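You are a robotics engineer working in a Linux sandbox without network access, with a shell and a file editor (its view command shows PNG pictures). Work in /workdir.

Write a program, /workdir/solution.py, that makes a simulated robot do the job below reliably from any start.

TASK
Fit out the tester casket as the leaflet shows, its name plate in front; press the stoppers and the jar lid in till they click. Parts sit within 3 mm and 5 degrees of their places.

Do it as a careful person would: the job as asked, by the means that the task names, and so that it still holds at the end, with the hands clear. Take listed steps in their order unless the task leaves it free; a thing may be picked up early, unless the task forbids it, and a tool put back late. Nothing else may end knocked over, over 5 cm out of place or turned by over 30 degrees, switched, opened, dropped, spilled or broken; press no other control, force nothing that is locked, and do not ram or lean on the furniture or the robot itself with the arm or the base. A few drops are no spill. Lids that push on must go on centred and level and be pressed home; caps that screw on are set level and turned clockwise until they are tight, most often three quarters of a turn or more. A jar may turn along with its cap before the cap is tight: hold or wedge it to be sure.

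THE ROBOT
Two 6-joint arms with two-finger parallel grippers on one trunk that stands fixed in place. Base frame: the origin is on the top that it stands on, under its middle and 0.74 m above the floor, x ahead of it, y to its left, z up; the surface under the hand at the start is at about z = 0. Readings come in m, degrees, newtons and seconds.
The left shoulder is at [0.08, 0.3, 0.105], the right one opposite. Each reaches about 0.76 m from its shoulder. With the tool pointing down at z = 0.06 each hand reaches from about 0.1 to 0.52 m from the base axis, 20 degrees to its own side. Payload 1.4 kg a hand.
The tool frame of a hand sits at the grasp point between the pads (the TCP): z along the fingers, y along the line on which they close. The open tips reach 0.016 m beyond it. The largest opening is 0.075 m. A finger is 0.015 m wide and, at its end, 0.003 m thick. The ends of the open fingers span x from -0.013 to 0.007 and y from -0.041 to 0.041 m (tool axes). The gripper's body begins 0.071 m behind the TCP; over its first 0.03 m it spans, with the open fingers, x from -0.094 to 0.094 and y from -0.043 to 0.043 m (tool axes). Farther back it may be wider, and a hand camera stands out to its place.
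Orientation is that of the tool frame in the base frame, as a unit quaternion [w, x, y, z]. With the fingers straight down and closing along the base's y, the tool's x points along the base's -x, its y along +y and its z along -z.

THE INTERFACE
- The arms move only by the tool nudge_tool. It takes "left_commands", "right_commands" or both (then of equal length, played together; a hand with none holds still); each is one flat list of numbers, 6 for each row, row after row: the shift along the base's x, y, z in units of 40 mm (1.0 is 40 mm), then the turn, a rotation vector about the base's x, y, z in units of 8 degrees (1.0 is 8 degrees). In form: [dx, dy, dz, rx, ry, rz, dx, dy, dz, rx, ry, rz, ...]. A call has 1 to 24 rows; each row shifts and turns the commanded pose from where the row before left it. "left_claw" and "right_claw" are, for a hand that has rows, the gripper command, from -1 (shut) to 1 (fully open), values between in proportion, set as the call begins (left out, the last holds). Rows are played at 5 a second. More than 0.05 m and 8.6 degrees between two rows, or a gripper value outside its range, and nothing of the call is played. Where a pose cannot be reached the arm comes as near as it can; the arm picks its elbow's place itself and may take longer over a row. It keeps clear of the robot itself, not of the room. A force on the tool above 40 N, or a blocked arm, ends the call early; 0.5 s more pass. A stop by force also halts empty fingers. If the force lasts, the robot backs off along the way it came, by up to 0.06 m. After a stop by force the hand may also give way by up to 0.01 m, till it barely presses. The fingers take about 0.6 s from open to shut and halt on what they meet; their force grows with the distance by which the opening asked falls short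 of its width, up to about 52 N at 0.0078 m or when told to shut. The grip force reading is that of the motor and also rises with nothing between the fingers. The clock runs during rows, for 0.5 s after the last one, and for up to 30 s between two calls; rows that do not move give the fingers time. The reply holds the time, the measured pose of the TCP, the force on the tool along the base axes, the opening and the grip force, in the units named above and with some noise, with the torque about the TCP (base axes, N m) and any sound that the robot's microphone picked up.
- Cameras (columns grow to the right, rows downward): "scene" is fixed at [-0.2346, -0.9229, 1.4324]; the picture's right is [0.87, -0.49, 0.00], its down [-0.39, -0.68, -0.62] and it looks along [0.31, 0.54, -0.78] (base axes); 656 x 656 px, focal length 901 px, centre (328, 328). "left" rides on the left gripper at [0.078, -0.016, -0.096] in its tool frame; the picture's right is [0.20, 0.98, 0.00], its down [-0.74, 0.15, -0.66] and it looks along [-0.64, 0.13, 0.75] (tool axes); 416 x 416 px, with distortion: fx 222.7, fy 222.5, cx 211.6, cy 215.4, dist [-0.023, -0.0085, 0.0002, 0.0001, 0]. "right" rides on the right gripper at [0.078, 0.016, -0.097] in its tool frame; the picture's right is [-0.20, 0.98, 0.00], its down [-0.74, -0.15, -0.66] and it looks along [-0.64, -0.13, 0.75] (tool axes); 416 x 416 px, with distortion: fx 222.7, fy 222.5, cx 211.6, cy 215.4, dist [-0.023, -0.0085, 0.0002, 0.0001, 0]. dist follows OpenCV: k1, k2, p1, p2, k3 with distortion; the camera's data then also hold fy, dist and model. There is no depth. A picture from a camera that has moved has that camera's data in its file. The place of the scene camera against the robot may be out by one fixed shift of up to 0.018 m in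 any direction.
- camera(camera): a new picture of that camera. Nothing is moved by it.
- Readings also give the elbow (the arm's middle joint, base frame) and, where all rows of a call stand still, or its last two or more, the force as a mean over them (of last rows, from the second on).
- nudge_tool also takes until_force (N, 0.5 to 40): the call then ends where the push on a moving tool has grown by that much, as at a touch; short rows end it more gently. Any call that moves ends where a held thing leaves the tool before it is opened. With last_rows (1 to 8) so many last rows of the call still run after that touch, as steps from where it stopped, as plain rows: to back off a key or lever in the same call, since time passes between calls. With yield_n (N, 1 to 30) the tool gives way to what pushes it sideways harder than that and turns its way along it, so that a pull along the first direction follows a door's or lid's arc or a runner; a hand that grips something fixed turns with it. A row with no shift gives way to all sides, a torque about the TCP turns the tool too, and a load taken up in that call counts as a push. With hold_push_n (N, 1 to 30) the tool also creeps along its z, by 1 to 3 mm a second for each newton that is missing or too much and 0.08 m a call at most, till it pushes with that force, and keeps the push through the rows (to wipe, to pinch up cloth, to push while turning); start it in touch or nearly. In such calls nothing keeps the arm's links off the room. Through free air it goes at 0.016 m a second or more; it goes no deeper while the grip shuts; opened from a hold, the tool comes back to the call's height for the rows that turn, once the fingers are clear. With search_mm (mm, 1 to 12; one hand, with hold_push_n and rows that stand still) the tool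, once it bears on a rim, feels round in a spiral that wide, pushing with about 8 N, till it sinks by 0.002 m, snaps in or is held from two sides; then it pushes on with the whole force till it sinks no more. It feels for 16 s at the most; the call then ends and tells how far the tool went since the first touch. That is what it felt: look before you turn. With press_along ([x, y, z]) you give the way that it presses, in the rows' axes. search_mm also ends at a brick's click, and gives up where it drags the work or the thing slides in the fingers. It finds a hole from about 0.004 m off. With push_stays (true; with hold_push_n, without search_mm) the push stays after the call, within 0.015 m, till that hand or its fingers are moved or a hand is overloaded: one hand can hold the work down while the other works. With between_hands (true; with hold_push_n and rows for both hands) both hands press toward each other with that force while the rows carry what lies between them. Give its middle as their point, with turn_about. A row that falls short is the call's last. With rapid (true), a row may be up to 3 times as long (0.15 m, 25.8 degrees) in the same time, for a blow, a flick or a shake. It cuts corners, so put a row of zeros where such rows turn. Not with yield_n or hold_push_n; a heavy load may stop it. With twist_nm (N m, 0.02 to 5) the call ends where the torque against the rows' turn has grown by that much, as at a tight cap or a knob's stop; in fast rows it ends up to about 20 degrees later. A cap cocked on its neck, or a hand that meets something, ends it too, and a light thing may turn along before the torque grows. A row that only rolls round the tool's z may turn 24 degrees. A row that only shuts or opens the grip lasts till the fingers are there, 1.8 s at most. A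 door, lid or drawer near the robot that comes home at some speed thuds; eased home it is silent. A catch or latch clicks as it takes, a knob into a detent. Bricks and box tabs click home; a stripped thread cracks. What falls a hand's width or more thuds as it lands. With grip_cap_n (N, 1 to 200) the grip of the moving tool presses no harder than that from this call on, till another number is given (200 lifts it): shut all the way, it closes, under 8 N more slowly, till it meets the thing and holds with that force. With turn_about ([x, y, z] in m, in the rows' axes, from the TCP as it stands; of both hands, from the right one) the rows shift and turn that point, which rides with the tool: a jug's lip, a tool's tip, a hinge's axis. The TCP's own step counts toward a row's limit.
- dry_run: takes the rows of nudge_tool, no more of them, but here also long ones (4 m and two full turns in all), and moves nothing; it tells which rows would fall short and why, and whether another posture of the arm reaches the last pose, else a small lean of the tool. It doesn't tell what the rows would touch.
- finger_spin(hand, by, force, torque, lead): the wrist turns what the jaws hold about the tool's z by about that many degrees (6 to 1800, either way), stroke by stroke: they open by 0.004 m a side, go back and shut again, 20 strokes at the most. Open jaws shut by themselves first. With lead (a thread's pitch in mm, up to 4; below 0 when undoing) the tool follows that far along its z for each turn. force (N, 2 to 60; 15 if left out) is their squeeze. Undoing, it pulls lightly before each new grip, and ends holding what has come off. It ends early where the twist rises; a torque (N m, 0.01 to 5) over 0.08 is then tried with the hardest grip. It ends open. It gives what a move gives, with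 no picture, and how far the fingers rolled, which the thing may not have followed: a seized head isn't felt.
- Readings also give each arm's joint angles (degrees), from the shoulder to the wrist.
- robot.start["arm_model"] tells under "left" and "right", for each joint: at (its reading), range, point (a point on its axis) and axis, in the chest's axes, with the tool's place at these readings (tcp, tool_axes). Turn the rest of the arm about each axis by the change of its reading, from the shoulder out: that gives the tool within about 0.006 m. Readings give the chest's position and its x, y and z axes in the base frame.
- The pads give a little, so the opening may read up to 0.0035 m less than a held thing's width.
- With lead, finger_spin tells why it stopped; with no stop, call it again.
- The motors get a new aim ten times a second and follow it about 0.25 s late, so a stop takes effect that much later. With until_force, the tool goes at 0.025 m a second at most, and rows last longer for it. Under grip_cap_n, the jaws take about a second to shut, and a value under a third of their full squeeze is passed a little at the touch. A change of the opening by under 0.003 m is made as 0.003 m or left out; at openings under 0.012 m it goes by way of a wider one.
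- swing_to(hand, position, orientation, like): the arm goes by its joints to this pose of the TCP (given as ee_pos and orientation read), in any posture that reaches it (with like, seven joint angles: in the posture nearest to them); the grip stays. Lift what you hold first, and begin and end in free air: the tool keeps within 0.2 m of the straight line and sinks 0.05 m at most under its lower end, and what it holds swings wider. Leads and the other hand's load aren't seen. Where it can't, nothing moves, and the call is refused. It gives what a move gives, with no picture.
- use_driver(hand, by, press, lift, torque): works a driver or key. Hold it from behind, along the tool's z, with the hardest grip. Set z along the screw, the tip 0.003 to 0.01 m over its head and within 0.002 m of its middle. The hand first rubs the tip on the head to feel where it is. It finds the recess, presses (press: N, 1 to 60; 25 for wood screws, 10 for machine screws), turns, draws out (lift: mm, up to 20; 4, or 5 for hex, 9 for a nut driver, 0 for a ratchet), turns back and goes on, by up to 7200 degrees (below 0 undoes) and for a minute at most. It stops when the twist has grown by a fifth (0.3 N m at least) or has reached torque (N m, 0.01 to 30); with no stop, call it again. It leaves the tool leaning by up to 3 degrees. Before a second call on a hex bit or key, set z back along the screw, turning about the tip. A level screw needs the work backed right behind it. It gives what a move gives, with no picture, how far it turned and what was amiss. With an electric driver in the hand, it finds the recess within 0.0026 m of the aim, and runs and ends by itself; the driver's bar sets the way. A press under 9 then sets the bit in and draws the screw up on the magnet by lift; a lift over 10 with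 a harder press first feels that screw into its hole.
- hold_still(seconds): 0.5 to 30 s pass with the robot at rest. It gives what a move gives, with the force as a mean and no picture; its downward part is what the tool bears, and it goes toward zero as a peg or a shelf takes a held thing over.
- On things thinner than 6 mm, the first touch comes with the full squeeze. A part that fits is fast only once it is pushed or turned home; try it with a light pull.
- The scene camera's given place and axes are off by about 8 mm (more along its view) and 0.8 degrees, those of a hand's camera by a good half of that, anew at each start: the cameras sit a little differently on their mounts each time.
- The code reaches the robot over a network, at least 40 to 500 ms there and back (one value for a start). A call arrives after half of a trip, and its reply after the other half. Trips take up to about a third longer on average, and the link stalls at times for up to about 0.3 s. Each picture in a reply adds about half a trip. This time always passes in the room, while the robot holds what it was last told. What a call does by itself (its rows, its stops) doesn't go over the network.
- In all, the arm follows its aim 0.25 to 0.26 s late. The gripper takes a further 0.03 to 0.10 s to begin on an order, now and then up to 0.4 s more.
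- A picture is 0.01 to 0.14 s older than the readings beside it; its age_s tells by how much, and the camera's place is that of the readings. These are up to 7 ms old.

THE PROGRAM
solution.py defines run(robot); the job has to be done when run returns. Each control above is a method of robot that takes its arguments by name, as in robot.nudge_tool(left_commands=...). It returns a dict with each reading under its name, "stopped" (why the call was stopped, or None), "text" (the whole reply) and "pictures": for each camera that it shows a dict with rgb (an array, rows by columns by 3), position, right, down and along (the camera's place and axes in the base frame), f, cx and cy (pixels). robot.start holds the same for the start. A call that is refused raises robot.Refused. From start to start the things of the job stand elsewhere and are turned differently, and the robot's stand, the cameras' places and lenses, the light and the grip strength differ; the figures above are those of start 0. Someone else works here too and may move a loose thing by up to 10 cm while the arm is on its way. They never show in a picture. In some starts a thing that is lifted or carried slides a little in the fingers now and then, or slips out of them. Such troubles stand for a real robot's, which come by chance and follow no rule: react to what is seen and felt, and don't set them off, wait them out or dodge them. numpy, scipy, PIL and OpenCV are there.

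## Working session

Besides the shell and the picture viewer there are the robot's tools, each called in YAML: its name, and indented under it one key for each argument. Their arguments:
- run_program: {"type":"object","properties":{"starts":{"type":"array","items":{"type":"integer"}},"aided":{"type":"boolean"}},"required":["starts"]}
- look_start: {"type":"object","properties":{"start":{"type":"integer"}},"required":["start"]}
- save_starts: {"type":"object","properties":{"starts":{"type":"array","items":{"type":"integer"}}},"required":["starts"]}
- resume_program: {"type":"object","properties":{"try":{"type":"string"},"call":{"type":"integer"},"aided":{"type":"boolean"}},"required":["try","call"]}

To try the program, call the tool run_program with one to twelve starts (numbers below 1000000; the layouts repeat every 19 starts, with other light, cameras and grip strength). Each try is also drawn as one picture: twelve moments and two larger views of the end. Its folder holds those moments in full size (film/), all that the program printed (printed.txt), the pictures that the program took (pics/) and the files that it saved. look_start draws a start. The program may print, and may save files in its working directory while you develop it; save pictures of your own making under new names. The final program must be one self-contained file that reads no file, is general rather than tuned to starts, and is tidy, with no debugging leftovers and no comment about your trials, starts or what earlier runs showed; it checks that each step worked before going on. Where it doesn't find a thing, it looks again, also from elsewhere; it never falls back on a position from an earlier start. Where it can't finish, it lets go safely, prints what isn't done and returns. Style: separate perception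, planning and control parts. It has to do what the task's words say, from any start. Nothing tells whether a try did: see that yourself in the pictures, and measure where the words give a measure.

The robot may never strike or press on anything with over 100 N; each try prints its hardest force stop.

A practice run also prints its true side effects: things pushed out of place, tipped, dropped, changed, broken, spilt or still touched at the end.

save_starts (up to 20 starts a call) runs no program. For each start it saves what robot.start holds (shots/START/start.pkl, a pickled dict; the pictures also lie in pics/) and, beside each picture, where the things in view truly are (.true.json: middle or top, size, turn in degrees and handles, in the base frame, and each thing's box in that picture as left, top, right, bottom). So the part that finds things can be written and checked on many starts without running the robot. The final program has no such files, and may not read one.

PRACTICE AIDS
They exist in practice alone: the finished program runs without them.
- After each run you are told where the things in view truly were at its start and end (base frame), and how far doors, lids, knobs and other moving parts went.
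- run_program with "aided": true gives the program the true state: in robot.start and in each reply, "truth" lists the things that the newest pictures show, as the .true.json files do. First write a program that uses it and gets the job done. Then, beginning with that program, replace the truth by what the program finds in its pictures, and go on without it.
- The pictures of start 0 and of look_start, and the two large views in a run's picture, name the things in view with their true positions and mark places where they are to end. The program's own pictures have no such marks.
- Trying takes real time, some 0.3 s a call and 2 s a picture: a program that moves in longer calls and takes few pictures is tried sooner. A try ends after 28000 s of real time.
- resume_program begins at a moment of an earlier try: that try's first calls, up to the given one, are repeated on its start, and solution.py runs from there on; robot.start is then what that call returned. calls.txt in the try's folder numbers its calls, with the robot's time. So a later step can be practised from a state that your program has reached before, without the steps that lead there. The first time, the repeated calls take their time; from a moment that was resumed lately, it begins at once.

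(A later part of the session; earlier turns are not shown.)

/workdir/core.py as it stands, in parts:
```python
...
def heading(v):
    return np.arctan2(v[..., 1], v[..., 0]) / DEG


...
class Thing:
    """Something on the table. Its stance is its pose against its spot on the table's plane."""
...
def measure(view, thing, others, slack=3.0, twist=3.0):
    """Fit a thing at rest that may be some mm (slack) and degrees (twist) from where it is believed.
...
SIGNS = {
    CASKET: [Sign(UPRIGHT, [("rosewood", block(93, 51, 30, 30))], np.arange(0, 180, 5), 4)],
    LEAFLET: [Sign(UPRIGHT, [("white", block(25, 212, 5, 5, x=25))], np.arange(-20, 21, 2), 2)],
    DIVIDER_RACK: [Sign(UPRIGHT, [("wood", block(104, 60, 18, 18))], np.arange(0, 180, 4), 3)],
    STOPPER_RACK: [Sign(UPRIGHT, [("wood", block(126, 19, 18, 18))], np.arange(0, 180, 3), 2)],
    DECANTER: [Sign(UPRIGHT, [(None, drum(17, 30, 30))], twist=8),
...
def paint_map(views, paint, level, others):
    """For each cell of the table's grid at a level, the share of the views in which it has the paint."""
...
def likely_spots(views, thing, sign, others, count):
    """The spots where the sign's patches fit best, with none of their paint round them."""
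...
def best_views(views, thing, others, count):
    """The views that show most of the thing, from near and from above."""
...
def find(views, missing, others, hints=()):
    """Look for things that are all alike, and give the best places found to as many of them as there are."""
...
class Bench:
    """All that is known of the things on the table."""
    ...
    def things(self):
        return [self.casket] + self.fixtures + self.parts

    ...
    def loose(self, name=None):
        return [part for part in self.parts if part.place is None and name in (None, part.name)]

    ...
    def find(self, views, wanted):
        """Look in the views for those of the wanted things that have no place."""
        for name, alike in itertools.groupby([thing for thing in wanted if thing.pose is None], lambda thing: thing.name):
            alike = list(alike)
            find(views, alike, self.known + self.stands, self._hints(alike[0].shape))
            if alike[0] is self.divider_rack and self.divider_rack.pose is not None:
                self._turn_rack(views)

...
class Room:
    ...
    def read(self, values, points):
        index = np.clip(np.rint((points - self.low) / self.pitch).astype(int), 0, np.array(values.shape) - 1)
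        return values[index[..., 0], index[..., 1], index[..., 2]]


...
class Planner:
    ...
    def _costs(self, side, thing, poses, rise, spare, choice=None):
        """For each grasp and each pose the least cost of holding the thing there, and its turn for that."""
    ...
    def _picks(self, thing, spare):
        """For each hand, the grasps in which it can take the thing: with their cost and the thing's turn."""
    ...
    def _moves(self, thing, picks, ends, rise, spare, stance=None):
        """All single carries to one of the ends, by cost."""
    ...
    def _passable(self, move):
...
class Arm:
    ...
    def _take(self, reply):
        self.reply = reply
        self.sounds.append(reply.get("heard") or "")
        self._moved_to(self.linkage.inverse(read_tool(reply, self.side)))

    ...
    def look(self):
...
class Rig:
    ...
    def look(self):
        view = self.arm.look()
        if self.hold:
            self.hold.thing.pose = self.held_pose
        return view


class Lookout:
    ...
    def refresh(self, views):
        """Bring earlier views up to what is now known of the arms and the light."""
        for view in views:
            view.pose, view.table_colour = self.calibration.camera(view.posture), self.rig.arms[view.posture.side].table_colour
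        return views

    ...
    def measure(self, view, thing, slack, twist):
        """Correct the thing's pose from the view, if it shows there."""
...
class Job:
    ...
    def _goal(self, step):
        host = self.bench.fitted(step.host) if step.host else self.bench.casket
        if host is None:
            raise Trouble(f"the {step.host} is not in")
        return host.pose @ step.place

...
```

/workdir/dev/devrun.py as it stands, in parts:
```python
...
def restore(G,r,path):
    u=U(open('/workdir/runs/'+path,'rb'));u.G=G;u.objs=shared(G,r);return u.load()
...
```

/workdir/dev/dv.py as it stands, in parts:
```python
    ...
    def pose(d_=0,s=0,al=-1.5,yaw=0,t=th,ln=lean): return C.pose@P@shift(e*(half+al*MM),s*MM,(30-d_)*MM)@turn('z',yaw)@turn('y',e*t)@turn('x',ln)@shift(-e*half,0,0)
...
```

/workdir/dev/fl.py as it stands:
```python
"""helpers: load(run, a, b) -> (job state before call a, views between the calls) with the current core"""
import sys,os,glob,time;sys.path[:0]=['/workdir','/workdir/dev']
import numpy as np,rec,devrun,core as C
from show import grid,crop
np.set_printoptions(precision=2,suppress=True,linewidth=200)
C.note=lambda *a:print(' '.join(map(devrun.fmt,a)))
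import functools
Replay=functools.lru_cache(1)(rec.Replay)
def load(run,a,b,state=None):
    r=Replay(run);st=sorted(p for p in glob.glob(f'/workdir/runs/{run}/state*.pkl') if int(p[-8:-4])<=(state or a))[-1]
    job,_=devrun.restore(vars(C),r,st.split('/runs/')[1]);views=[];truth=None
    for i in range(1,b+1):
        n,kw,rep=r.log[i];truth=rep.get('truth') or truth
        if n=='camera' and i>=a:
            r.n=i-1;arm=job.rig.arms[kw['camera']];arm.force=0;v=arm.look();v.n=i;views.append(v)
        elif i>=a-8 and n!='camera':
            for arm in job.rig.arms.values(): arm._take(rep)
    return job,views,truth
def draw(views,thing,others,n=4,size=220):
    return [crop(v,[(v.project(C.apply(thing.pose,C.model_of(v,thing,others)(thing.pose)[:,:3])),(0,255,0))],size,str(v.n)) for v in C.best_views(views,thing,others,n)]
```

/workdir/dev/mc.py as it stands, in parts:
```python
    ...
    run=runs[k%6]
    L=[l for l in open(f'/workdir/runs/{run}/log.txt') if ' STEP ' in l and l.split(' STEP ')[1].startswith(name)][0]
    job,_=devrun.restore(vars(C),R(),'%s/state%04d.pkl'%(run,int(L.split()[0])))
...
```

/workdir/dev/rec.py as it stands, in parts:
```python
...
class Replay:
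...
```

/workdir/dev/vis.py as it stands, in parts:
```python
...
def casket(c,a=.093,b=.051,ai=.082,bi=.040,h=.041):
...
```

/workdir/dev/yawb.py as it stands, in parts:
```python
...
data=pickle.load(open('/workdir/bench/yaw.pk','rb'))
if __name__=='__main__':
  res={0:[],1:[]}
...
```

View /workdir/v/a.png

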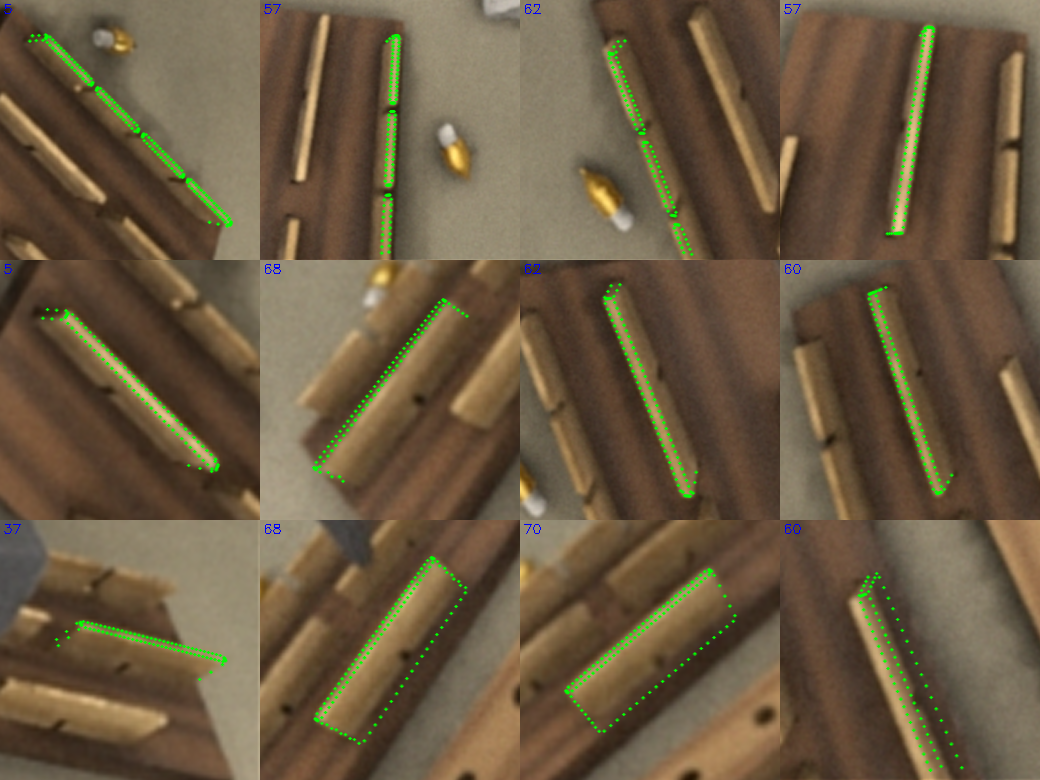

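```bash
cd /workdir && cat > /tmp/t.py <<'EOF'
import sys;sys.path.insert(0,'/workdir/dev')
from fl import *
import cv2
job,views,truth=load('025_start109',1,70,121)
b=job.bench
views=[v for v in views if v.n>3]
job.lookout.refresh(views)
views=[v for v in views if 21<v.n<38 or v.n>53];print([v.n for v in views])
oth=[b.casket,b.leaflet]+b.stands
g=C.Thing('r',C.DIVIDER_RACK);sp=C.likely_spots(views,g,C.SIGNS[g.shape][0],oth,2)
print([(s,p[:2,3]*1000,C.heading(p[:3,0])) for s,p in sp]);g.pose=sp[0][1]
tiles=[]
for v in C.best_views(views,g,oth,4):
  for sl in (6,10):
    f=C.measure(v,g,oth,sl,3);print(v.n,sl,f.pose[:3,3]*1000,round(f.support,2),f.count)
  tiles+=draw([v],C.Thing('r',g.shape,f.pose),oth,1,330)
m=C.paint_map(views,'wood',.018,oth);i,j=int((.378+.07)/.003),int((-.186+.63)/.003)
tiles.append(cv2.resize(np.dstack([m[i-55:i+55,j-55:j+55]*255]*3).astype(np.uint8),(330,330)));tiles.append(tiles[0]*0)
cv2.imwrite('v/a.png',np.vstack([np.hstack(tiles[i:i+3]) for i in (0,3)])[...,::-1])
EOF
rm -f v/a.png; python3 /tmp/t.py; grep -h "find divider rack" runs/02[0-5]*/log.txt | awk '$(NF-1)>0.6{printf "%s/%s ",$(NF-1),$NF}'
```

```text
[22, 24, 26, 28, 30, 32, 35, 37, 55, 57, 60, 62, 64, 66, 68, 70]
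[(np.float32(0.8019314), array([ 380., -186.]), np.float64(92.0)), (np.float32(0.45975795), array([ 335., -237.]), np.float64(4.0))]
68 6 [ 375.22 -188.3    -0.33] 0.5 171
68 10 [ 374.77 -184.36    0.07] 0.47 171
70 6 [ 392.73 -183.7    -0.07] 0.74 141
70 10 [ 392.99 -183.78   -0.22] 0.74 141
57 6 [ 377.55 -186.23    0.6 ] 0.85 78
57 10 [ 377.55 -186.25    0.6 ] 0.85 78
60 6 [ 378.71 -191.93   -0.77] 0.7 107
60 10 [ 378.68 -192.     -0.75] 0.68 107
0.87/0.69 0.87/0.87 0.90/0.76 0.90/0.78 0.89/0.76 0.83/0.79 0.89/0.90 0.83/0.74 0.90/0.82 0.88/0.71 0.89/0.90 0.89/0.79 0.87/0.91 0.83/0.84 0.82/0.85 0.82/0.87 0.91/0.76 0.87/0.79 0.88/0.80 0.86/0.66 0.86/0.79 0.84/0.88 0.88/0.65 0.88/0.86 0.90/0.86 0.88/0.89 0.79/0.68 0.84/0.85 
```

View /workdir/v/a.png

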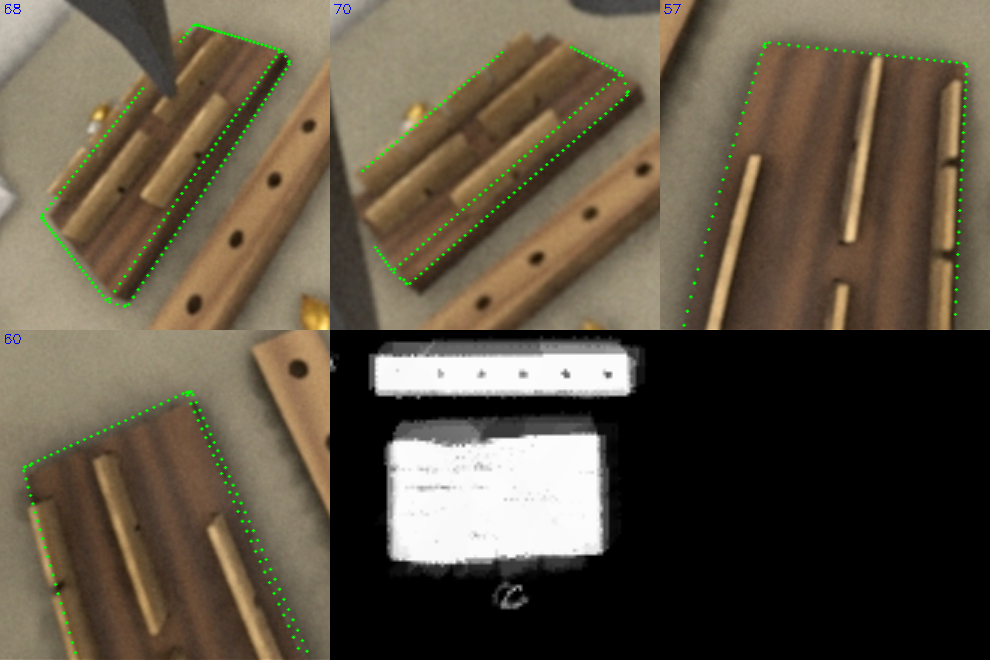

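```bash
cd /workdir && grep "red decanter\|yellow decanter" runs/025_start104/log.txt | grep -v "stopper of" | cut -c1-170 | head -42; echo; grep "red decanter" runs/025_start105/log.txt | head -8 | cut -c1-150; echo; grep " jar" runs/025_start101/log.txt | head -24 | cut -c1-120
```

```text
72 find red decanter [0.619 0.378] 7.57 0.50 0.83
72 find red decanter [0.656 0.384] 0.00 0.45 0.43
72 find red decanter [0.625 0.379] -172.60 0.55 0.90
72 find red decanter [0.626 0.379] -172.27 0.50 0.89
72 find red decanter [0.624 0.379] -171.77 0.43 0.94
72 find yellow decanter [0.502 0.279] -8.03 0.72 0.72
72 find yellow decanter [0.503 0.279] -9.05 0.62 0.72
72 find yellow decanter [0.510 0.278] 171.18 0.60 0.87
445 STEP red decanter (t 869 cpu 72)
445 plan red decanter left 6.92 False tilt 120.00 2 [0.601 0.376] [0.404 0.190]
449 measure red decanter 0.54 0.40 160 [-5.6 -1.4 0.5] [-0.117 0.021 0.026] |T [0.618 0.376 0.032] 97 0
453 measure red decanter 0.71 0.83 98 [2.3 -0.3 -0.8] [-2.1 -0.1 0.1] |T [0.618 0.376 0.032] 97 0
459 took red decanter [2.7 0.2 2.2 0.0 0.4 0.1]
465 grip red decanter 0.94 0.39 36 [3.7 0.1 -0.4 -0.4 -0.3 0.3] |T [0.399 0.172 0.058] -9 1
467 set down red decanter [-1.5 0.7 0.3]
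470 plan red decanter right 5.08 False tilt 45.00 2 [0.403 0.190] [0.370 0.105]
476 measure red decanter 0.31 0.28 143 [3.3 3.7 0.2] [-2.3 0.0 -0.0] |T [0.400 0.174 0.032] -9 0
476 LOST red decanter [0.403 0.190 0.018]
486 find red decanter [0.402 0.174] -8.12 0.90 0.88
486 FOUND red decanter [0.402 0.174 0.032] [0.0 0.0 1.0] False |T [0.400 0.174 0.032] -9 0
486 plan red decanter left 0.32 True tilt 0.00 0.00 [0.402 0.174] [0.230 0.075]
490 measure red decanter 0.77 0.92 129 [-0.676 0.343 0.130] [0.0 -0.0 -3.7] |T [0.400 0.174 0.032] -9 0
494 measure red decanter 0.67 0.80 161 [-0.516 0.004 -0.409] [0.1 0.2 1.1] |T [0.400 0.174 0.032] -9 0
498 took red decanter [0.4 0.4 -0.2 -0.3 0.2 0.1]
505 grip red decanter 0.77 0.64 92 [-0.8 -0.3 0.0 -0.5 -0.0 2.6] |T [0.232 0.076 0.091] -179 0
513 measure red decanter 0.58 0.86 130 [-0.234 -0.045 0.147] [0.1 0.0 -2.3] |T [0.229 0.075 0.042] 178 0
513 in red decanter [0.047 -0.234 0.147] |T [0.229 0.075 0.042] 178 0
547 STEP yellow decanter (t 1067 cpu 82)
547 plan yellow decanter left 6.59 False tilt 105.00 2 [0.485 0.281] [0.411 0.185]
551 measure yellow decanter 0.42 0.42 174 [1.8 0.6 0.1] [-0.720 -0.011 0.005] |T [0.503 0.277 0.032] 171 0
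551 LOST yellow decanter [0.485 0.281 0.018]
561 find yellow decanter [0.503 0.280] -9.40 0.83 0.84
561 find yellow decanter [0.491 0.279] -170.00 0.44 0.44
561 FOUND yellow decanter [0.503 0.280 0.032] [0.0 0.0 1.0] False |T [0.503 0.277 0.032] 171 0
561 plan yellow decanter left 0.65 True tilt 15.00 0.00 [0.503 0.280] [0.189 0.032]
563 measure yellow decanter 0.72 0.92 167 [0.7 -1.8 -0.0] [-0.1 -0.1 -3.8] |T [0.503 0.277 0.032] 171 0
567 measure yellow decanter 0.84 0.84 133 [-1.4 0.3 0.4] [0.2 0.3 3.0] |T [0.503 0.277 0.032] 171 0
572 took yellow decanter [-0.4 -0.0 0.5 0.0 -0.1 -0.1]
578 grip yellow decanter 0.89 0.79 81 [-0.8 -0.2 0.3 0.6 -0.2 1.4] |T [0.188 0.034 0.090] 90 1
588 measure yellow decanter 0.70 0.69 90 [-0.325 0.795 0.164] [0.2 -0.0 0.8] |T [0.187 0.034 0.042] 89 0
588 in yellow decanter [-0.793 -0.331 0.163] |T [0.187 0.034 0.042] 89 0
741 measure yellow decanter 1.00 0.40 22 [0.0 -0.8 0.3] [-0.245 0.085 -0.128] |T [0.187 0.034 0.042] 89 0

75 find red decanter [0.505 -0.081] 68.94 0.73 0.77
75 find red decanter [0.513 -0.081] 165.71 0.60 0.87
367 STEP red decanter (t 787 cpu 66)
367 plan red decanter right 6.98 False tilt 120.00 2 [0.489 -0.075] [0.342 -0.022]
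371 measure red decanter 0.45 0.19 130 [1.2 2.4 -0.3] [-4.0 0.0 -0.0] |T [0.507 -0.082 0.032] 71 0
371 LOST red decanter [0.489 -0.075 0.018]
381 find red decanter [0.506 -0.080] -14.39 0.75 0.86
381 FOUND red decanter [0.506 -0.080 0.032] [0.0 0.0 1.0] False |T [0.507 -0.082 0.032] 71 0

58 find jar [0.140 0.663] 0.00 0.80 0.96
58 find jar [0.206 0.627] 0.00 0.72 0.21
58 find jar [0.490 0.198] -0.00 0.69 0.56
58 find jar [0.467 0.627] 0.00 0.68 0.42
325 STEP jar (t 713 cpu 63)
325 plan jar left 0.65 True tilt 0.00 0.00 [0.140 0.663] [0.228 -0.062]
330 measure jar 0.43 0.87 205 [10.2 6.1 -0.0] [0.247 0.001 -0.002] |T [0.487 0.199 0.028] 86 0
330 LOST jar [0.140 0.663 0.000]
340 fallen jar 0.71 [0.102 0.742 0.020] [1.0 0.1 -0.1] 0.29
340 fallen jar 0.70 [0.214 0.774 0.033] [-0.3 -0.3 0.9] 0.36
340 fallen jar 0.70 [0.2 0.8 0.0] [0.2 0.5 0.9] 0.25
340 fallen jar 0.70 [0.222 0.759 0.032] [0.1 -0.4 0.9] 0.31
340 fallen jar 0.70 [0.252 0.714 0.032] [-0.2 -0.4 0.9] 0.26
351 fallen jar 0.73 [0.247 0.714 0.045] [0.0 1.0 -0.2] 0.37
351 fallen jar 0.56 [0.2 0.8 0.1] [0.8 0.2 -0.5] 0.34
351 fallen jar 0.55 [0.228 0.796 0.028] [1.0 -0.1 0.3] 0.28
351 fallen jar 0.55 [0.2 0.8 0.1] [-0.4 0.2 -0.9] 0.38
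351 fallen jar 0.55 [0.3 0.8 0.0] [-0.1 -0.3 1.0] 0.33
363 fallen jar 0.80 [0.214 0.786 0.033] [0.8 0.2 -0.5] 0.16
395 find jar [0.491 0.198] 0.00 0.92 0.73
395 find jar [0.137 0.606] 0.00 0.61 0.12
395 find jar [0.206 0.606] 0.00 0.52 0.15
395 find jar [0.185 -0.105] 0.00 0.48 0.34
395 FOUND jar [0.491 0.198 0.028] [0.0 0.0 1.0] False |T [0.487 0.199 0.028] 86 0
```

```bash
cd /workdir && sed -n '/STEP blue/,/STEP white/p' runs/025_start107/log.txt | grep -v "measure casket\| find \|fallen" | cut -c1-140 | awk '/entered/{printf "%s %s%s%s;", $1,$3,$4,$6; next}{print}' | head -60; grep "TROUBLE\|LOST\|FOUND" runs/025_start107/log.txt | tail -8 | cut -c1-150
```

```text
398 STEP blue decanter (t 762 cpu 72)
398 plan blue decanter left 0.71 True tilt 15.00 0.00 [0.182 0.254] [0.239 -0.023]
402 measure blue decanter 0.92 0.96 189 [0.1 1.0 -0.3] [0.2 0.0 -6.9] |T [0.182 0.255 0.032] 59 0
406 measure blue decanter 0.80 0.94 140 [2.2 0.1 0.1] [-0.0 -0.2 0.9] |T [0.182 0.255 0.032] 59 0
410 took blue decanter [-0.3 -0.2 0.0 0.1 -0.1 -0.1]
411 width 17.60
416 grip blue decanter 0.90 0.73 80 [-0.0 0.2 0.3 0.1 0.1 -0.9] |T [0.241 -0.025 0.093] -90 1
421 [0.1-0.79.98;422 seated [0.6 -1.1 -0.4]
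426 measure blue decanter 0.79 0.78 121 [0.6 1.5 0.2] [0.132 -0.218 -0.393] |T [0.239 -0.023 0.042] -89 0
426 in blue decanter [-1.5 0.6 0.2] |T [0.239 -0.023 0.042] -89 0
426 STEP green decanter (t 812 cpu 74)
426 plan green decanter left 0.86 True tilt 30.00 0.00 [0.568 0.183] [0.239 0.019]
429 measure green decanter 0.89 0.83 129 [-1.8 -0.8 -0.5] [0.2 0.1 -5.7] |T [0.566 0.183 0.032] 126 0
433 measure green decanter 0.85 0.92 170 [-0.321 -0.667 0.403] [-0.392 -0.351 -0.391] |T [0.566 0.183 0.032] 126 0
438 took green decanter [0.0 -0.6 -0.4 0.0 0.0 0.2]
439 width 17.20
444 grip green decanter 0.82 0.81 121 [0.2 0.2 -0.1 -0.9 0.2 -1.3] |T [0.241 0.021 0.092] 91 1
449 [1.20.82.81;452 [1.60.31.57;458 [3.50.22.27;464 [4.01.51.60;469 [4.22.11.71;472 [4.22.60.88;475 [5.42.71.95;481 [5.52.80.72;482 TROUBLE the green decanter did not go in
487 grip green decanter 0.62 0.79 118 [-6.1 0.1 -1.0 -0.2 0.0 0.3] |T [0.238 0.029 0.088] 92 19
492 [2.51.45.49;493 seated [20.1 3.8 14.2]
494 seated [20.4 4.4 13.8]
495 seated [21.9 4.7 12.3]
495 TROUBLE the green decanter did not reach the floor
500 grip green decanter 0.65 0.71 118 [-3.6 0.1 -0.6 -0.6 0.0 0.8] |T [0.238 0.033 0.098] 90 38
504 [3.10.33.22;510 [3.30.92.75;515 [5.41.63.56;521 [-0.6-0.79.56;522 seated [5.8 1.5 8.3]
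523 seated [7.4 2.0 6.1]
524 seated [9.6 2.4 3.9]
528 measure green decanter 0.59 0.88 129 [-0.3 1.1 0.2] [-0.2 -0.1 1.0] |T [0.238 0.049 0.056] 90 43
528 in green decanter [-1.1 -0.3 0.2] |T [0.238 0.049 0.056] 90 43
528 STEP red decanter (t 976 cpu 77)
528 plan red decanter left 0.44 True tilt 15.00 0.00 [0.324 0.061] [0.239 0.062]
532 measure red decanter 0.83 0.92 129 [-0.2 -1.5 -0.5] [0.029 -0.000 0.006] |T [0.323 0.059 0.032] -30 0
536 measure red decanter 0.92 0.79 169 [0.2 1.1 -0.0] [-0.2 -0.5 -1.1] |T [0.323 0.059 0.032] -30 0
542 took red decanter [-1.4 0.0 -0.1 0.0 -0.3 0.1]
543 width 17.20
547 grip red decanter 0.88 0.80 84 [-0.2 1.1 0.4 -0.1 -0.1 1.1] |T [0.261 0.064 0.098] -89 5
552 [4.730.2-0.95;558 [5.230.31.25;564 [5.229.91.04;570 [4.530.20.92;576 [6.129.71.18;582 [6.129.01.07;588 [6.929.60.72;594 [5.128.61.16;595 TROUBLE the red decanter did not go in
600 grip red decanter 0.82 0.76 119 [0.0 0.9 -0.2 -0.3 0.1 -0.4] |T [0.257 0.058 0.099] -90 6
605 [8.030.31.14;611 [7.030.31.26;617 [7.029.40.69;623 [6.230.01.08;629 [7.128.61.10;635 [6.828.71.18;641 [7.428.81.13;647 [6.029.00.72;648 TROUBLE the red decanter did not go in
653 grip red decanter 0.90 0.73 94 [-0.1 0.9 1.6 0.3 -0.7 -0.1] |T [0.257 0.057 0.098] -89 5
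658 [6.730.4-0.87;664 [6.030.90.90;670 [5.930.10.89;676 [5.830.20.95;682 [7.329.71.11;688 [6.929.41.28;694 [7.429.40.75;700 [6.129.30.88;701 TROUBLE the red decanter did not go in
701 TROUBLE the red decanter did not go in
706 grip red decanter 0.88 0.82 119 [0.5 -0.1 0.3 0.4 -0.0 -0.7] |T [0.355 0.030 0.062] -30 1
708 set down red decanter [-1.8 0.7 -3.4]
715 measure funnel 0.75 0.81 93 [0.342 0.096 -0.601] [-0.258 0.298 -0.000] |T [0.194 -0.067 0.038] -171 0
715 measure jar 0.94 0.89 164 [0.2 0.8 0.2] [-0.019 0.095 -0.001] |T [0.235 -0.065 0.038] -176 0
715 measure blue decanter 0.88 0.88 144 [-0.777 -0.284 0.634] [-0.1 0.8 1.1] |T [0.235 -0.023 0.042] -88 0
715 measure green decanter 0.65 0.19 162 [-0.1 -2.7 0.1] [0.115 0.132 -0.475] |T [0.224 0.050 0.060] 117 56
717 measure green decanter 0.52 0.35 189 [-1.9 0.6 -0.4] [0.1 0.2 -1.2] |T [0.224 0.050 0.060] 117 56
717 STEP red decanter (t 1365 cpu 83)
717 plan red decanter left 0.44 True tilt 15.00 0.00 [0.353 0.031] [0.233 0.060]
719 measure red decanter 0.83 0.92 129 [-1.2 0.5 -0.7] [0.076 -0.065 0.642] |T [0.351 0.032 0.032] -29 0
723 measure red decanter 0.89 0.86 171 [-0.5 1.1 0.1] [-0.248 -0.122 -0.688] |T [0.351 0.032 0.032] -29 0
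729 took red decanter [0.9 0.2 1.3 -0.1 0.3 -0.0]
730 width 17.20
734 grip red decanter 0.90 0.67 117 [0.3 -0.2 0.0 -0.2 0.1 0.6] |T [0.254 0.057 0.100] -87 4
739 [8.931.3-0.70;745 [8.531.20.85;751 [8.231.11.02;757 [7.331.30.88;763 [9.530.51.03;769 [8.529.71.17;775 [9.530.00.74;781 [7.229.91.36;782 TROUBLE the red decanter did not go in
787 grip red decanter 0.92 0.69 117 [1.0 -0.3 0.9 0.2 -0.4 0.0] |T [0.252 0.058 0.098] -88 5
792 [6.531.7-0.42;798 [5.631.60.88;804 [6.131.61.09;810 [4.632.40.82;816 [6.731.41.11;822 [6.331.30.85;828 [7.030.71.24;834 [5.631.90.77;835 TROUBLE the red decanter did not go in
840 grip red decanter 0.91 0.78 119 [1.3 -0.4 0.0 0.1 0.2 -0.1] |T [0.230 0.072 0.104] -87 3
888 TROUBLE the red decanter did not go in
910 LOST green decanter [0.228 0.020 0.010]
932 FOUND green decanter [0.229 0.061 0.045] [-0.0 0.0 1.0] True |T [0.229 0.060 0.042] 93 0
947 TROUBLE the left arm was stopped (stopped in row 7 (left hand): the held thing left the tool; the commanded pose is now the measured one)
950 LOST green decanter [0.227 0.061 0.042]
971 FOUND green decanter [0.229 0.063 0.039] [0.1 0.2 -1.0] True |T [0.228 0.060 0.042] 92 0
1003 LOST green decanter [0.382 0.005 0.018]
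1013 FOUND green decanter [0.372 -0.018 0.018] [0.4 0.9 0.0] False |T [0.372 -0.019 0.018] 74 90
```

```bash
cd /workdir && cat > dev/ent.py <<'EOF'
import glob,re,sys,numpy as np,collections
S=collections.defaultdict(list);miss=[]
for d in sorted(sum([glob.glob(f'/workdir/runs/{a}_start*') for a in sys.argv[1:]],[])):
    try: L=open(d+'/log.txt').read().splitlines()
    except Exception: continue
    cur=None;first=False
    for l in L:
        w=l.split()
        if len(w)<2: continue
        if w[1]=='STEP': cur=w[2] if w[3][0]=='(' or w[2] in('stopper','lid') else w[3]
        if w[1]=='plan': tilt=float(w[w.index('tilt')+1]);first=True
        if w[1]=='entered':
            v=[float(x) for x in re.findall(r'-?[\d.]+',l.split('entered')[1])]
            if first: S[cur].append(v+[tilt])
            if first and v[3]<(2.4 if cur in('stopper','lid') else 4.5): miss.append((d.split('/')[-1],w[0],cur,tilt,v[:2],v[3]))
            first=False
for k,v in S.items():
    v=np.array(v);ok=v[:,3]>(2.4 if k in('stopper','lid') else 4.5)
    print(k,len(v),'miss',(~ok).sum(),'mean',v[ok,:2].mean(0).round(2),'sd',v[ok,:2].std(0).round(2),'depth',np.percentile(v[ok,3],[0,5,50,100]).round(1))
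for m in miss:
    if m[2]!='stopper': print(*m)
EOF
python3 dev/ent.py 021 022 023 025; grep -B12 -A6 "no clear way" runs/025_start110/log.txt | cut -c1-130; grep -B3 -A4 "LOST stopper" runs/025_start110/log.txt | cut -c1-110;  grep -B3 "stand right" runs/025_start103/log.txt | cut -c1-130; grep "set down casket\|grip casket" runs/025_start103/log.txt | cut -c1-150
```

```text
funnel 19 miss 5 mean [-0.45  0.28] sd [0.57 0.87] depth [ 7.9  8.  10.  11.6]
jar 19 miss 0 mean [-0.17  0.15] sd [0.74 0.74] depth [ 7.4  8.5 10.  13.3]
decanter 122 miss 13 mean [-0.3  -0.49] sd [0.62 0.7 ] depth [ 7.4  8.5 10.2 12.3]
stopper 113 miss 11 mean [ 1.06 -0.1 ] sd [0.87 0.97] depth [2.7 3.  4.6 8.9]
lid 16 miss 4 mean [ 0.08 -0.12] sd [0.76 0.78] depth [3.6 3.6 4.  5.2]
021_start7 427 decanter 15.0 [2.4, -0.7] -2.26
022_start10 1042 lid 0.0 [0.1, 2.1] 0.5
022_start12 452 decanter 15.0 [-1.3, 0.6] 1.33
022_start13 399 decanter 15.0 [-0.0, 0.6] -19.49
022_start13 639 decanter 15.0 [0.3, -0.4] 2.32
022_start9 358 funnel 0.0 [-2.0, 0.3] 0.68
022_start9 1104 lid 0.0 [-0.3, 2.1] 0.93
023_start14 308 funnel 0.0 [-1.3, -0.2] 1.87
023_start17 387 funnel 15.0 [-1.2, -1.0] 2.56
023_start17 453 decanter 15.0 [-2.2, -1.2] 2.06
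023_start17 629 decanter 0.0 [0.7, -0.8] 0.36
023_start17 806 decanter 0.0 [0.9, -0.7] 0.91
023_start17 987 decanter 0.0 [0.5, -1.7] 1.72
023_start18 395 funnel 0.0 [-0.6, 1.1] 0.54
025_start101 532 decanter 0.0 [0.0, 1.3] 1.2
025_start104 352 funnel 0.0 [-0.1, -0.9] 2.99
025_start104 539 decanter 0.0 [-0.3, -1.1] 2.42
025_start104 1156 lid 0.0 [-0.6, -2.1] 0.33
025_start105 1035 lid 0.0 [-0.5, 1.6] 0.61
025_start107 449 decanter 30.0 [1.2, 0.8] 2.81
025_start107 552 decanter 15.0 [4.7, 30.2] -0.95
025_start107 739 decanter 15.0 [8.9, 31.3] -0.7
755 measure stopper 0.63 0.78 60 [-1.0 -0.9 -0.6] [-0.099 0.227 0.001] |T [0.192 0.019 0.079] -1 2
755 in stopper of the purple decanter [0.9 -0.9 -0.6]
755 STEP stopper of the blue decanter (t 1324 cpu 108)
755 plan stopper right 5.65 False tilt 90.00 0.00 [0.138 -0.358] [0.192 -0.186]
759 measure stopper 0.92 0.89 73 [1.0 2.7 0.0] [-0.501 0.003 -0.001] |T [0.192 0.019 0.079] -1 2
763 measure stopper 0.95 0.89 84 [0.1 0.9 -1.0] [0.174 -0.092 -0.006] |T [0.192 0.019 0.079] -1 2
769 took stopper [0.8 0.4 -0.5 -0.1 0.2 0.1]
770 width 15.80
775 grip stopper 0.84 0.63 49 [0.1 0.2 -0.6 -0.0 -0.3 0.0] |T [0.192 0.019 0.079] -1 2;[0.176 -0.182 0.038] -110 90
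777 set down stopper [-1.0 -0.6 -2.6]
780 plan stopper right 2.24 True tilt 45.00 0.00 [0.191 -0.187] [0.233 -0.022]
783 measure stopper 0.83 0.98 84 [0.4 -3.5 -0.2] [-2.1 0.0 -0.0] |T [0.192 0.019 0.079] -1 2
784 TROUBLE no clear way for the right arm
791 measure casket 0.84 0.50 203 [0.528 0.743 0.228] [0.110 0.058 0.184] |T [0.213 -0.002 0.021] -91 0
791 measure funnel 0.88 0.84 105 [-0.9 -0.0 0.0] [0.085 0.247 0.002] |T [0.190 -0.063 0.038] 44 0
791 measure jar 0.71 0.84 120 [-0.173 -0.101 -0.110] [0.552 0.279 0.001] |T [0.232 -0.064 0.038] 142 0
791 measure blue decanter 0.85 0.90 144 [-0.289 0.435 0.375] [-0.077 0.526 0.584] |T [0.232 -0.021 0.042] -91 0
791 measure green decanter 0.83 0.85 132 [-0.5 0.5 2.2] [-0.051 -0.433 0.683] |T [0.233 0.021 0.042] 179 0
791 measure red decanter 0.76 0.78 96 [-0.476 0.165 0.211] [-0.3 -0.0 2.5] |T [0.233 0.061 0.042] -1 0
532 width 0.00
535 plan stopper right 6.05 False tilt 90.00 1 [0.277 -0.404] [0.349 -0.374]
538 measure stopper 0.46 0.02 72 [-4.7 -21.3 -0.1] [2.2 0.1 0.0] |T 
538 LOST stopper [0.277 -0.404 0.009]
548 find stopper [0.347 -0.392] 14.21 0.81 0.86
548 find stopper [0.050 -0.483] 135.00 0.45 0.17
548 find stopper [0.032 -0.465] -45.00 0.45 0.00
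548 find stopper [0.038 -0.472] -149.68 0.45 0.86
173 plate 1 0.67 2.00
173 plate -1 0.00 1.00
173 casket [57.3 -53.7 0.0 0.0 0.0 9.4]
173 TROUBLE the casket did not come to stand right
137 grip casket 0.89 0.50 141 [0.3 0.1 -1.1 0.3 1.1 -0.2] |T [0.217 -0.004 0.040] -90 3
139 set down casket [1.9 -3.1 -0.2]
190 grip casket 0.89 0.50 247 [0.4 -0.1 0.0 -0.2 -0.0 -0.1] |T [0.212 0.000 0.043] -90 1
192 set down casket [2.8 2.6 0.6]
```

```bash
cd /workdir && cat >> dev/ent.py <<'EOF'
print('sequences')
for d in sorted(sum([glob.glob(f'/workdir/runs/{a}_start*') for a in sys.argv[1:]],[])):
    try: L=open(d+'/log.txt').read().splitlines()
    except Exception: continue
    seq=[]
    for l in L+['0 grip x']:
        w=l.split()
        if len(w)<2: continue
        if w[1]=='entered': seq.append('(%.1f %.1f) %.1f'%tuple(float(x) for i,x in enumerate(re.findall(r'-?[\d.]+',l.split('entered')[1])) if i!=2));n=w[0]
        if w[1]=='grip':
            if len(seq)>2 and '107' not in d: print(d.split('/')[-1],n,cur,' '.join(seq))
            seq=[];cur=w[2]
EOF
python3 dev/ent.py 021 022 023 025 | sed -n '/sequences/,$p'; grep -h " seated " runs/02[1235]*/log.txt | sed 's/.*\[//;s/\]//' | awk '{d=sqrt($1*$1+$2*$2); if (d>2.5||$3>1.5) printf "(%s %s %s) ",$1,$2,$3} END{print NR}'
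```

```text
sequences
021_start6 804 stopper (-3.2 0.1) 1.1 (-2.4 -2.9) 2.9 (-3.1 -2.2) 2.3 (-3.0 -2.6) 2.2 (-3.2 -3.3) 2.5 (-4.0 -2.5) 2.2 (-4.1 -0.9) 2.0 (-4.0 -2.3) 2.4
021_start7 698 stopper (-1.6 -0.3) 2.8 (-2.8 0.5) 1.5 (-1.2 2.6) 1.6 (-5.2 1.1) 1.2 (0.4 -0.3) 2.9 (-0.8 -2.5) 2.9 (-2.4 2.7) 1.7 (-1.9 -1.7) 3.1
022_start10 1074 lid (0.1 2.1) 0.5 (-1.1 2.7) 0.3 (-0.9 2.7) 0.4 (-0.3 -1.1) 4.6
022_start11 549 stopper (-1.1 -1.4) -2.4 (1.4 0.6) 2.4 (-0.0 -0.9) 4.5
022_start12 810 stopper (-1.7 0.9) -2.5 (2.5 -1.7) 3.2 (1.2 -0.8) 5.1
022_start13 437 blue (-0.0 0.6) -19.5 (0.4 0.4) -0.8 (-1.1 -0.9) 1.1 (0.2 -0.3) 0.7 (1.0 -0.7) 1.0 (-0.4 -0.5) 1.4 (2.1 0.3) 0.4 (1.5 2.2) 1.4
022_start13 485 blue (0.6 1.1) -0.1 (0.4 0.6) 1.0 (1.2 0.9) 0.9 (0.7 -0.2) 1.0 (1.0 0.5) 1.2 (0.6 0.7) 1.2 (1.6 0.1) 0.6 (1.6 0.6) 1.0
022_start13 538 blue (0.7 0.4) 1.3 (-0.3 -0.1) 1.2 (-0.7 0.4) 1.1 (0.5 1.4) 0.8 (1.2 2.4) 0.6 (-0.2 2.0) 1.3 (-0.1 1.5) 1.2 (-1.2 1.4) 1.4
022_start13 678 blue (0.3 -0.4) 2.3 (-1.5 0.3) 1.8 (-1.0 -1.0) 1.0 (1.7 -1.5) 0.4 (1.2 0.7) 1.1 (2.1 -1.1) 0.4 (-1.5 -1.4) 2.0 (0.1 -2.1) 0.5
022_start13 728 blue (-0.4 0.1) 1.3 (0.0 -0.6) 0.9 (-1.0 -0.7) 1.5 (0.0 -0.7) 0.5 (0.7 -1.4) 0.8 (2.1 0.2) 0.5 (0.5 1.2) 1.5 (-1.5 -2.1) 1.6
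022_start13 776 blue (-0.6 -0.0) 0.9 (0.3 -0.9) 0.7 (-0.5 -0.8) 1.3 (-0.2 -1.3) 1.0 (1.6 -1.4) 0.3 (1.2 1.1) 1.1 (2.0 1.4) 1.0 (0.4 -2.4) 1.3
022_start13 1202 stopper (-1.2 0.2) -1.6 (1.6 0.1) 3.5 (1.7 1.2) 5.7
022_start9 1134 lid (-0.3 2.1) 0.9 (-0.2 1.5) 1.4 (1.1 0.8) 1.2 (-1.4 -1.4) 4.9
023_start14 1203 stopper (-1.1 -0.8) 0.3 (-0.7 -1.9) 0.4 (1.8 0.3) 4.9
023_start17 671 white (0.7 -0.8) 0.4 (0.3 -0.3) 1.1 (0.7 -1.5) 1.0 (0.4 -0.4) 1.1 (-0.4 -0.3) 0.8 (-0.4 -0.4) 1.5 (0.4 1.3) 0.9 (-0.0 2.7) 0.9
023_start17 719 white (0.5 0.2) 1.4 (0.1 -0.9) 0.7 (-0.7 -2.0) 1.2 (1.5 -0.5) 1.1 (-0.7 -0.3) 1.1 (-1.6 -1.9) 0.8 (1.3 1.0) 0.9 (1.3 0.4) 0.9
023_start17 766 white (0.2 -0.4) 1.4 (0.5 -0.2) 1.3 (-0.3 0.2) 1.1 (1.1 -0.1) 0.8 (-2.4 -0.2) 1.0 (-0.2 1.1) 1.1 (-0.4 1.5) 1.2 (2.0 -1.8) 1.1
023_start17 847 white (0.9 -0.7) 0.9 (0.3 0.3) 0.8 (1.7 1.2) 1.0 (-0.6 -1.9) 1.0 (-0.8 -0.8) 1.0 (1.0 -1.3) 1.2 (-0.8 0.5) 1.4 (1.4 1.4) 0.8
023_start17 898 white (0.7 -0.4) 1.7 (-0.9 -1.6) 1.0 (1.9 -1.4) 0.9 (0.3 -1.4) 1.1 (0.5 -3.7) 1.2 (0.2 1.9) 0.9 (-1.9 -2.1) 1.2 (-1.7 0.6) 0.5
023_start17 947 white (-0.7 0.6) 0.7 (0.3 -0.7) 1.3 (-0.2 -0.7) 0.9 (-0.2 -0.3) 0.7 (-0.2 1.2) 1.4 (0.8 1.1) 1.0 (-1.5 0.9) 0.9 (2.1 1.1) 0.7
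023_start17 1026 white (0.5 -1.7) 1.7 (-0.4 1.8) 1.0 (-1.2 -1.3) 1.3 (-1.6 1.1) 0.7 (2.3 -0.6) 1.2 (1.2 0.3) 1.0 (0.0 1.5) 1.0 (-2.3 -0.8) 1.2
023_start17 1075 white (-0.3 1.0) 0.4 (0.9 0.0) 1.1 (-0.2 0.4) 1.1 (-1.5 -0.3) 0.9 (2.1 0.5) 1.2 (-1.5 1.1) 0.3 (1.8 -2.5) 1.3 (2.4 -0.5) 1.1
023_start17 1125 white (0.1 -1.6) 1.2 (-0.5 2.0) 1.0 (-1.2 -0.6) 1.1 (-0.5 0.0) 0.9 (1.7 -0.3) 1.2 (-1.8 0.9) 0.6 (0.5 -0.7) 1.1 (1.7 1.8) 1.1
023_start18 406 funnel (-0.6 1.1) 0.5 (-1.5 -0.7) 2.1 (0.2 1.2) 9.0
025_start101 889 stopper (-1.6 2.0) 0.5 (-2.6 1.7) 0.5 (-2.3 0.7) 0.8 (1.1 1.6) 0.4 (1.4 -1.2) 4.6
025_start105 1061 lid (-0.5 1.6) 0.6 (-0.7 1.3) 0.8 (-0.9 1.4) 0.9 (-1.1 -1.1) 4.2
(-1.8 -2.1 -0.9) (-0.4 -0.6 1.8) (-0.2 -0.7 1.8) (2.5 -1.4 -0.8) (-2.4 -1.1 -0.6) (20.1 3.8 14.2) (20.4 4.4 13.8) (21.9 4.7 12.3) (5.8 1.5 8.3) (7.4 2.0 6.1) (9.6 2.4 3.9) (0.0 -1.8 3.4) (0.2 -2.1 3.3) (0.1 -2.0 3.1) 161
```

```bash
cd /workdir && cat > /tmp/t.py <<'EOF'
import sys;sys.path.insert(0,'/workdir/dev')
from fl import *
job,views,truth=load('025_start109',317,317)
b=job.bench
for t in b.things: print(t.name, None if t.pose is None else (t.middle*1000).round(), t.place is not None, end=' | ')
th=b.loose('short divider')[0];pl=job.planner
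print('\n',C.heading(th.pose[:3,0]))
for sp in pl.SPARES: print({s:[(round(g.tilt),round(c,1)) for g,c,_ in f] for s,f in pl._picks(th,sp).items()})
st=[s for s in C.STEPS if s.part=='short divider'][2];goal=job._goal(st)
for s in C.SIDES: print(s,pl._costs(s,th,goal[None],.05,.013)[0].T)
ms=pl._moves(th,pl._picks(th,.013),goal[None],.05,.013);print([(m.side,round(m.grasp.tilt),round(m.cost,1),m.grasp.cost,pl._passable(m)) for m in ms])
EOF
python3 /tmp/t.py; grep "fallen green" runs/025_start107/log.txt | cut -c1-100
```

```text
casket [218.  60.  21.] False | leaflet [580. 152. 135.] False | divider rack [ 393. -184.    9.] False | stopper rack [ 251. -181.   10.] False | long divider [218.  59.  25.] True | short divider [217.  60.  26.] True | short divider [217. 102.  26.] True | short divider [ 382. -236.   53.] False | red decanter [240. 236.  32.] False | green decanter [491. 523.  32.] False | blue decanter [317. 550.  32.] False | purple decanter [428.  40.  32.] False | yellow decanter [235. 358.  32.] False | white decanter [123. 151.  32.] False | jar [420. 150.  28.] False | funnel [156. 393.  28.] False | lid [402. 418.  14.] False | stopper [ 242. -358.    9.] False | stopper [ 132. -111.    9.] False | stopper [136.  -6.   9.] False | stopper [ 182. -151.    9.] False | stopper [ 482. -164.    9.] False | stopper [113.  74.   9.] False | 
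 91.58863918698927
{}
{}
left [[ inf 0.74  inf  inf 0.76 0.55 1.04]]
right [[ inf 0.81 0.47  inf 0.82 0.56 1.05]]
[]
920 fallen green decanter 0.67 [0.229 0.061 0.043] [0.0 -0.0 1.0] 0.79
932 fallen green decanter 0.66 [0.229 0.061 0.045] [-0.0 0.0 1.0] 0.76
961 fallen green decanter 0.68 [0.229 0.062 0.041] [-0.0 -0.0 1.0] 0.75
971 fallen green decanter 0.66 [0.229 0.063 0.039] [0.1 0.2 -1.0] 0.73
```

```bash
cd /workdir && cat > dev/fb.py <<'EOF'
"""fb.py RUNS... : first-survey finding, against the truth"""
import sys,os,glob,time,pickle;sys.path[:0]=['/workdir','/workdir/dev']
import numpy as np,rec,devrun,core as C,multiprocessing as mp
def one(run):
    t0=time.time();L=open(f'/workdir/runs/{run}/log.txt').read().splitlines()
    n=int(next(l for l in L if ' find ' in l).split()[0])
    r=rec.Replay(run);st=sorted(p for p in glob.glob(f'/workdir/runs/{run}/state*.pkl') if int(p[-8:-4])>=n)[0]
    job,_=devrun.restore(vars(C),r,st.split('/runs/')[1]);views=[];truth={}
    sights={int(l.split()[0]) for l in L if ' sight ' in l or ' spot ' in l}
    for i in range(1,n+1):
        k,kw,rep=r.log[i]
        if k=='camera' and i>3:
            r.n=i-1;arm=job.rig.arms[kw['camera']];arm.force=0;v=arm.look();v.n=i
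            if i not in sights: views.append(v)
            for t in rep.get('truth') or []: truth[(t['name'],tuple(np.round(t['centre'],2)))]=t
        elif k!='camera':
            for arm in job.rig.arms.values(): arm._take(rep)
    job.lookout.refresh(views);old=job.bench;b=C.Bench();b.casket.pose=old.casket.pose;b.find(views,b.things);out=[];errs=[]
    for t in b.things[1:]:
        if t.pose is None: out.append('no '+t.name);continue
        T=[np.array(x['centre']) for x in truth.values() if t.name in x['name'] and 'rack' not in x['name']] or [o.middle for o in old.known if o.name==t.name]
        e=min([np.linalg.norm((x-t.middle)[:2]) for x in T] or [0])
        if t.name=='stopper' and e>.02: e=min(np.linalg.norm((o.middle-t.middle)[:2]) for o in old.known if o.name==t.name)
        errs.append(e)
        if e>.006 or (t.shape is C.DECANTER and t.stance is not C.UPRIGHT): out.append('%s off %.0f%s'%(t.name,e*1000,' lying'*(t.shape is C.DECANTER and t.stance is not C.UPRIGHT)))
    return '%s %.1f %.0fs %s'%(run,1000*np.mean(errs),time.time()-t0,'; '.join(out))
if __name__=='__main__':
    runs=[d.split('/')[-1] for a in sys.argv[1:] for d in sorted(glob.glob(f'/workdir/runs/{a}*'))]
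    with mp.Pool(2) as p:
        for s in p.imap(one,runs): print(s,flush=True)
EOF
export OMP_NUM_THREADS=1 OPENBLAS_NUM_THREADS=1; time python3 dev/fb.py 025
```

```text
025_start101 27.5 28s jar off 579
025_start102 2.7 30s short divider off 12; stopper off 7
025_start103 1.6 30s 
025_start104 2.3 30s red decanter off 14 lying; yellow decanter off 13 lying; no jar
025_start105 1.9 30s red decanter off 7 lying
025_start106 1.0 30s 
025_start107 1.3 31s 
025_start108 38.8 32s white decanter off 825
025_start109 2.0 31s divider rack off 18
025_start110 1.6 29s 
real	2m31.112s
user	4m57.667s
sys	0m1.237s
```

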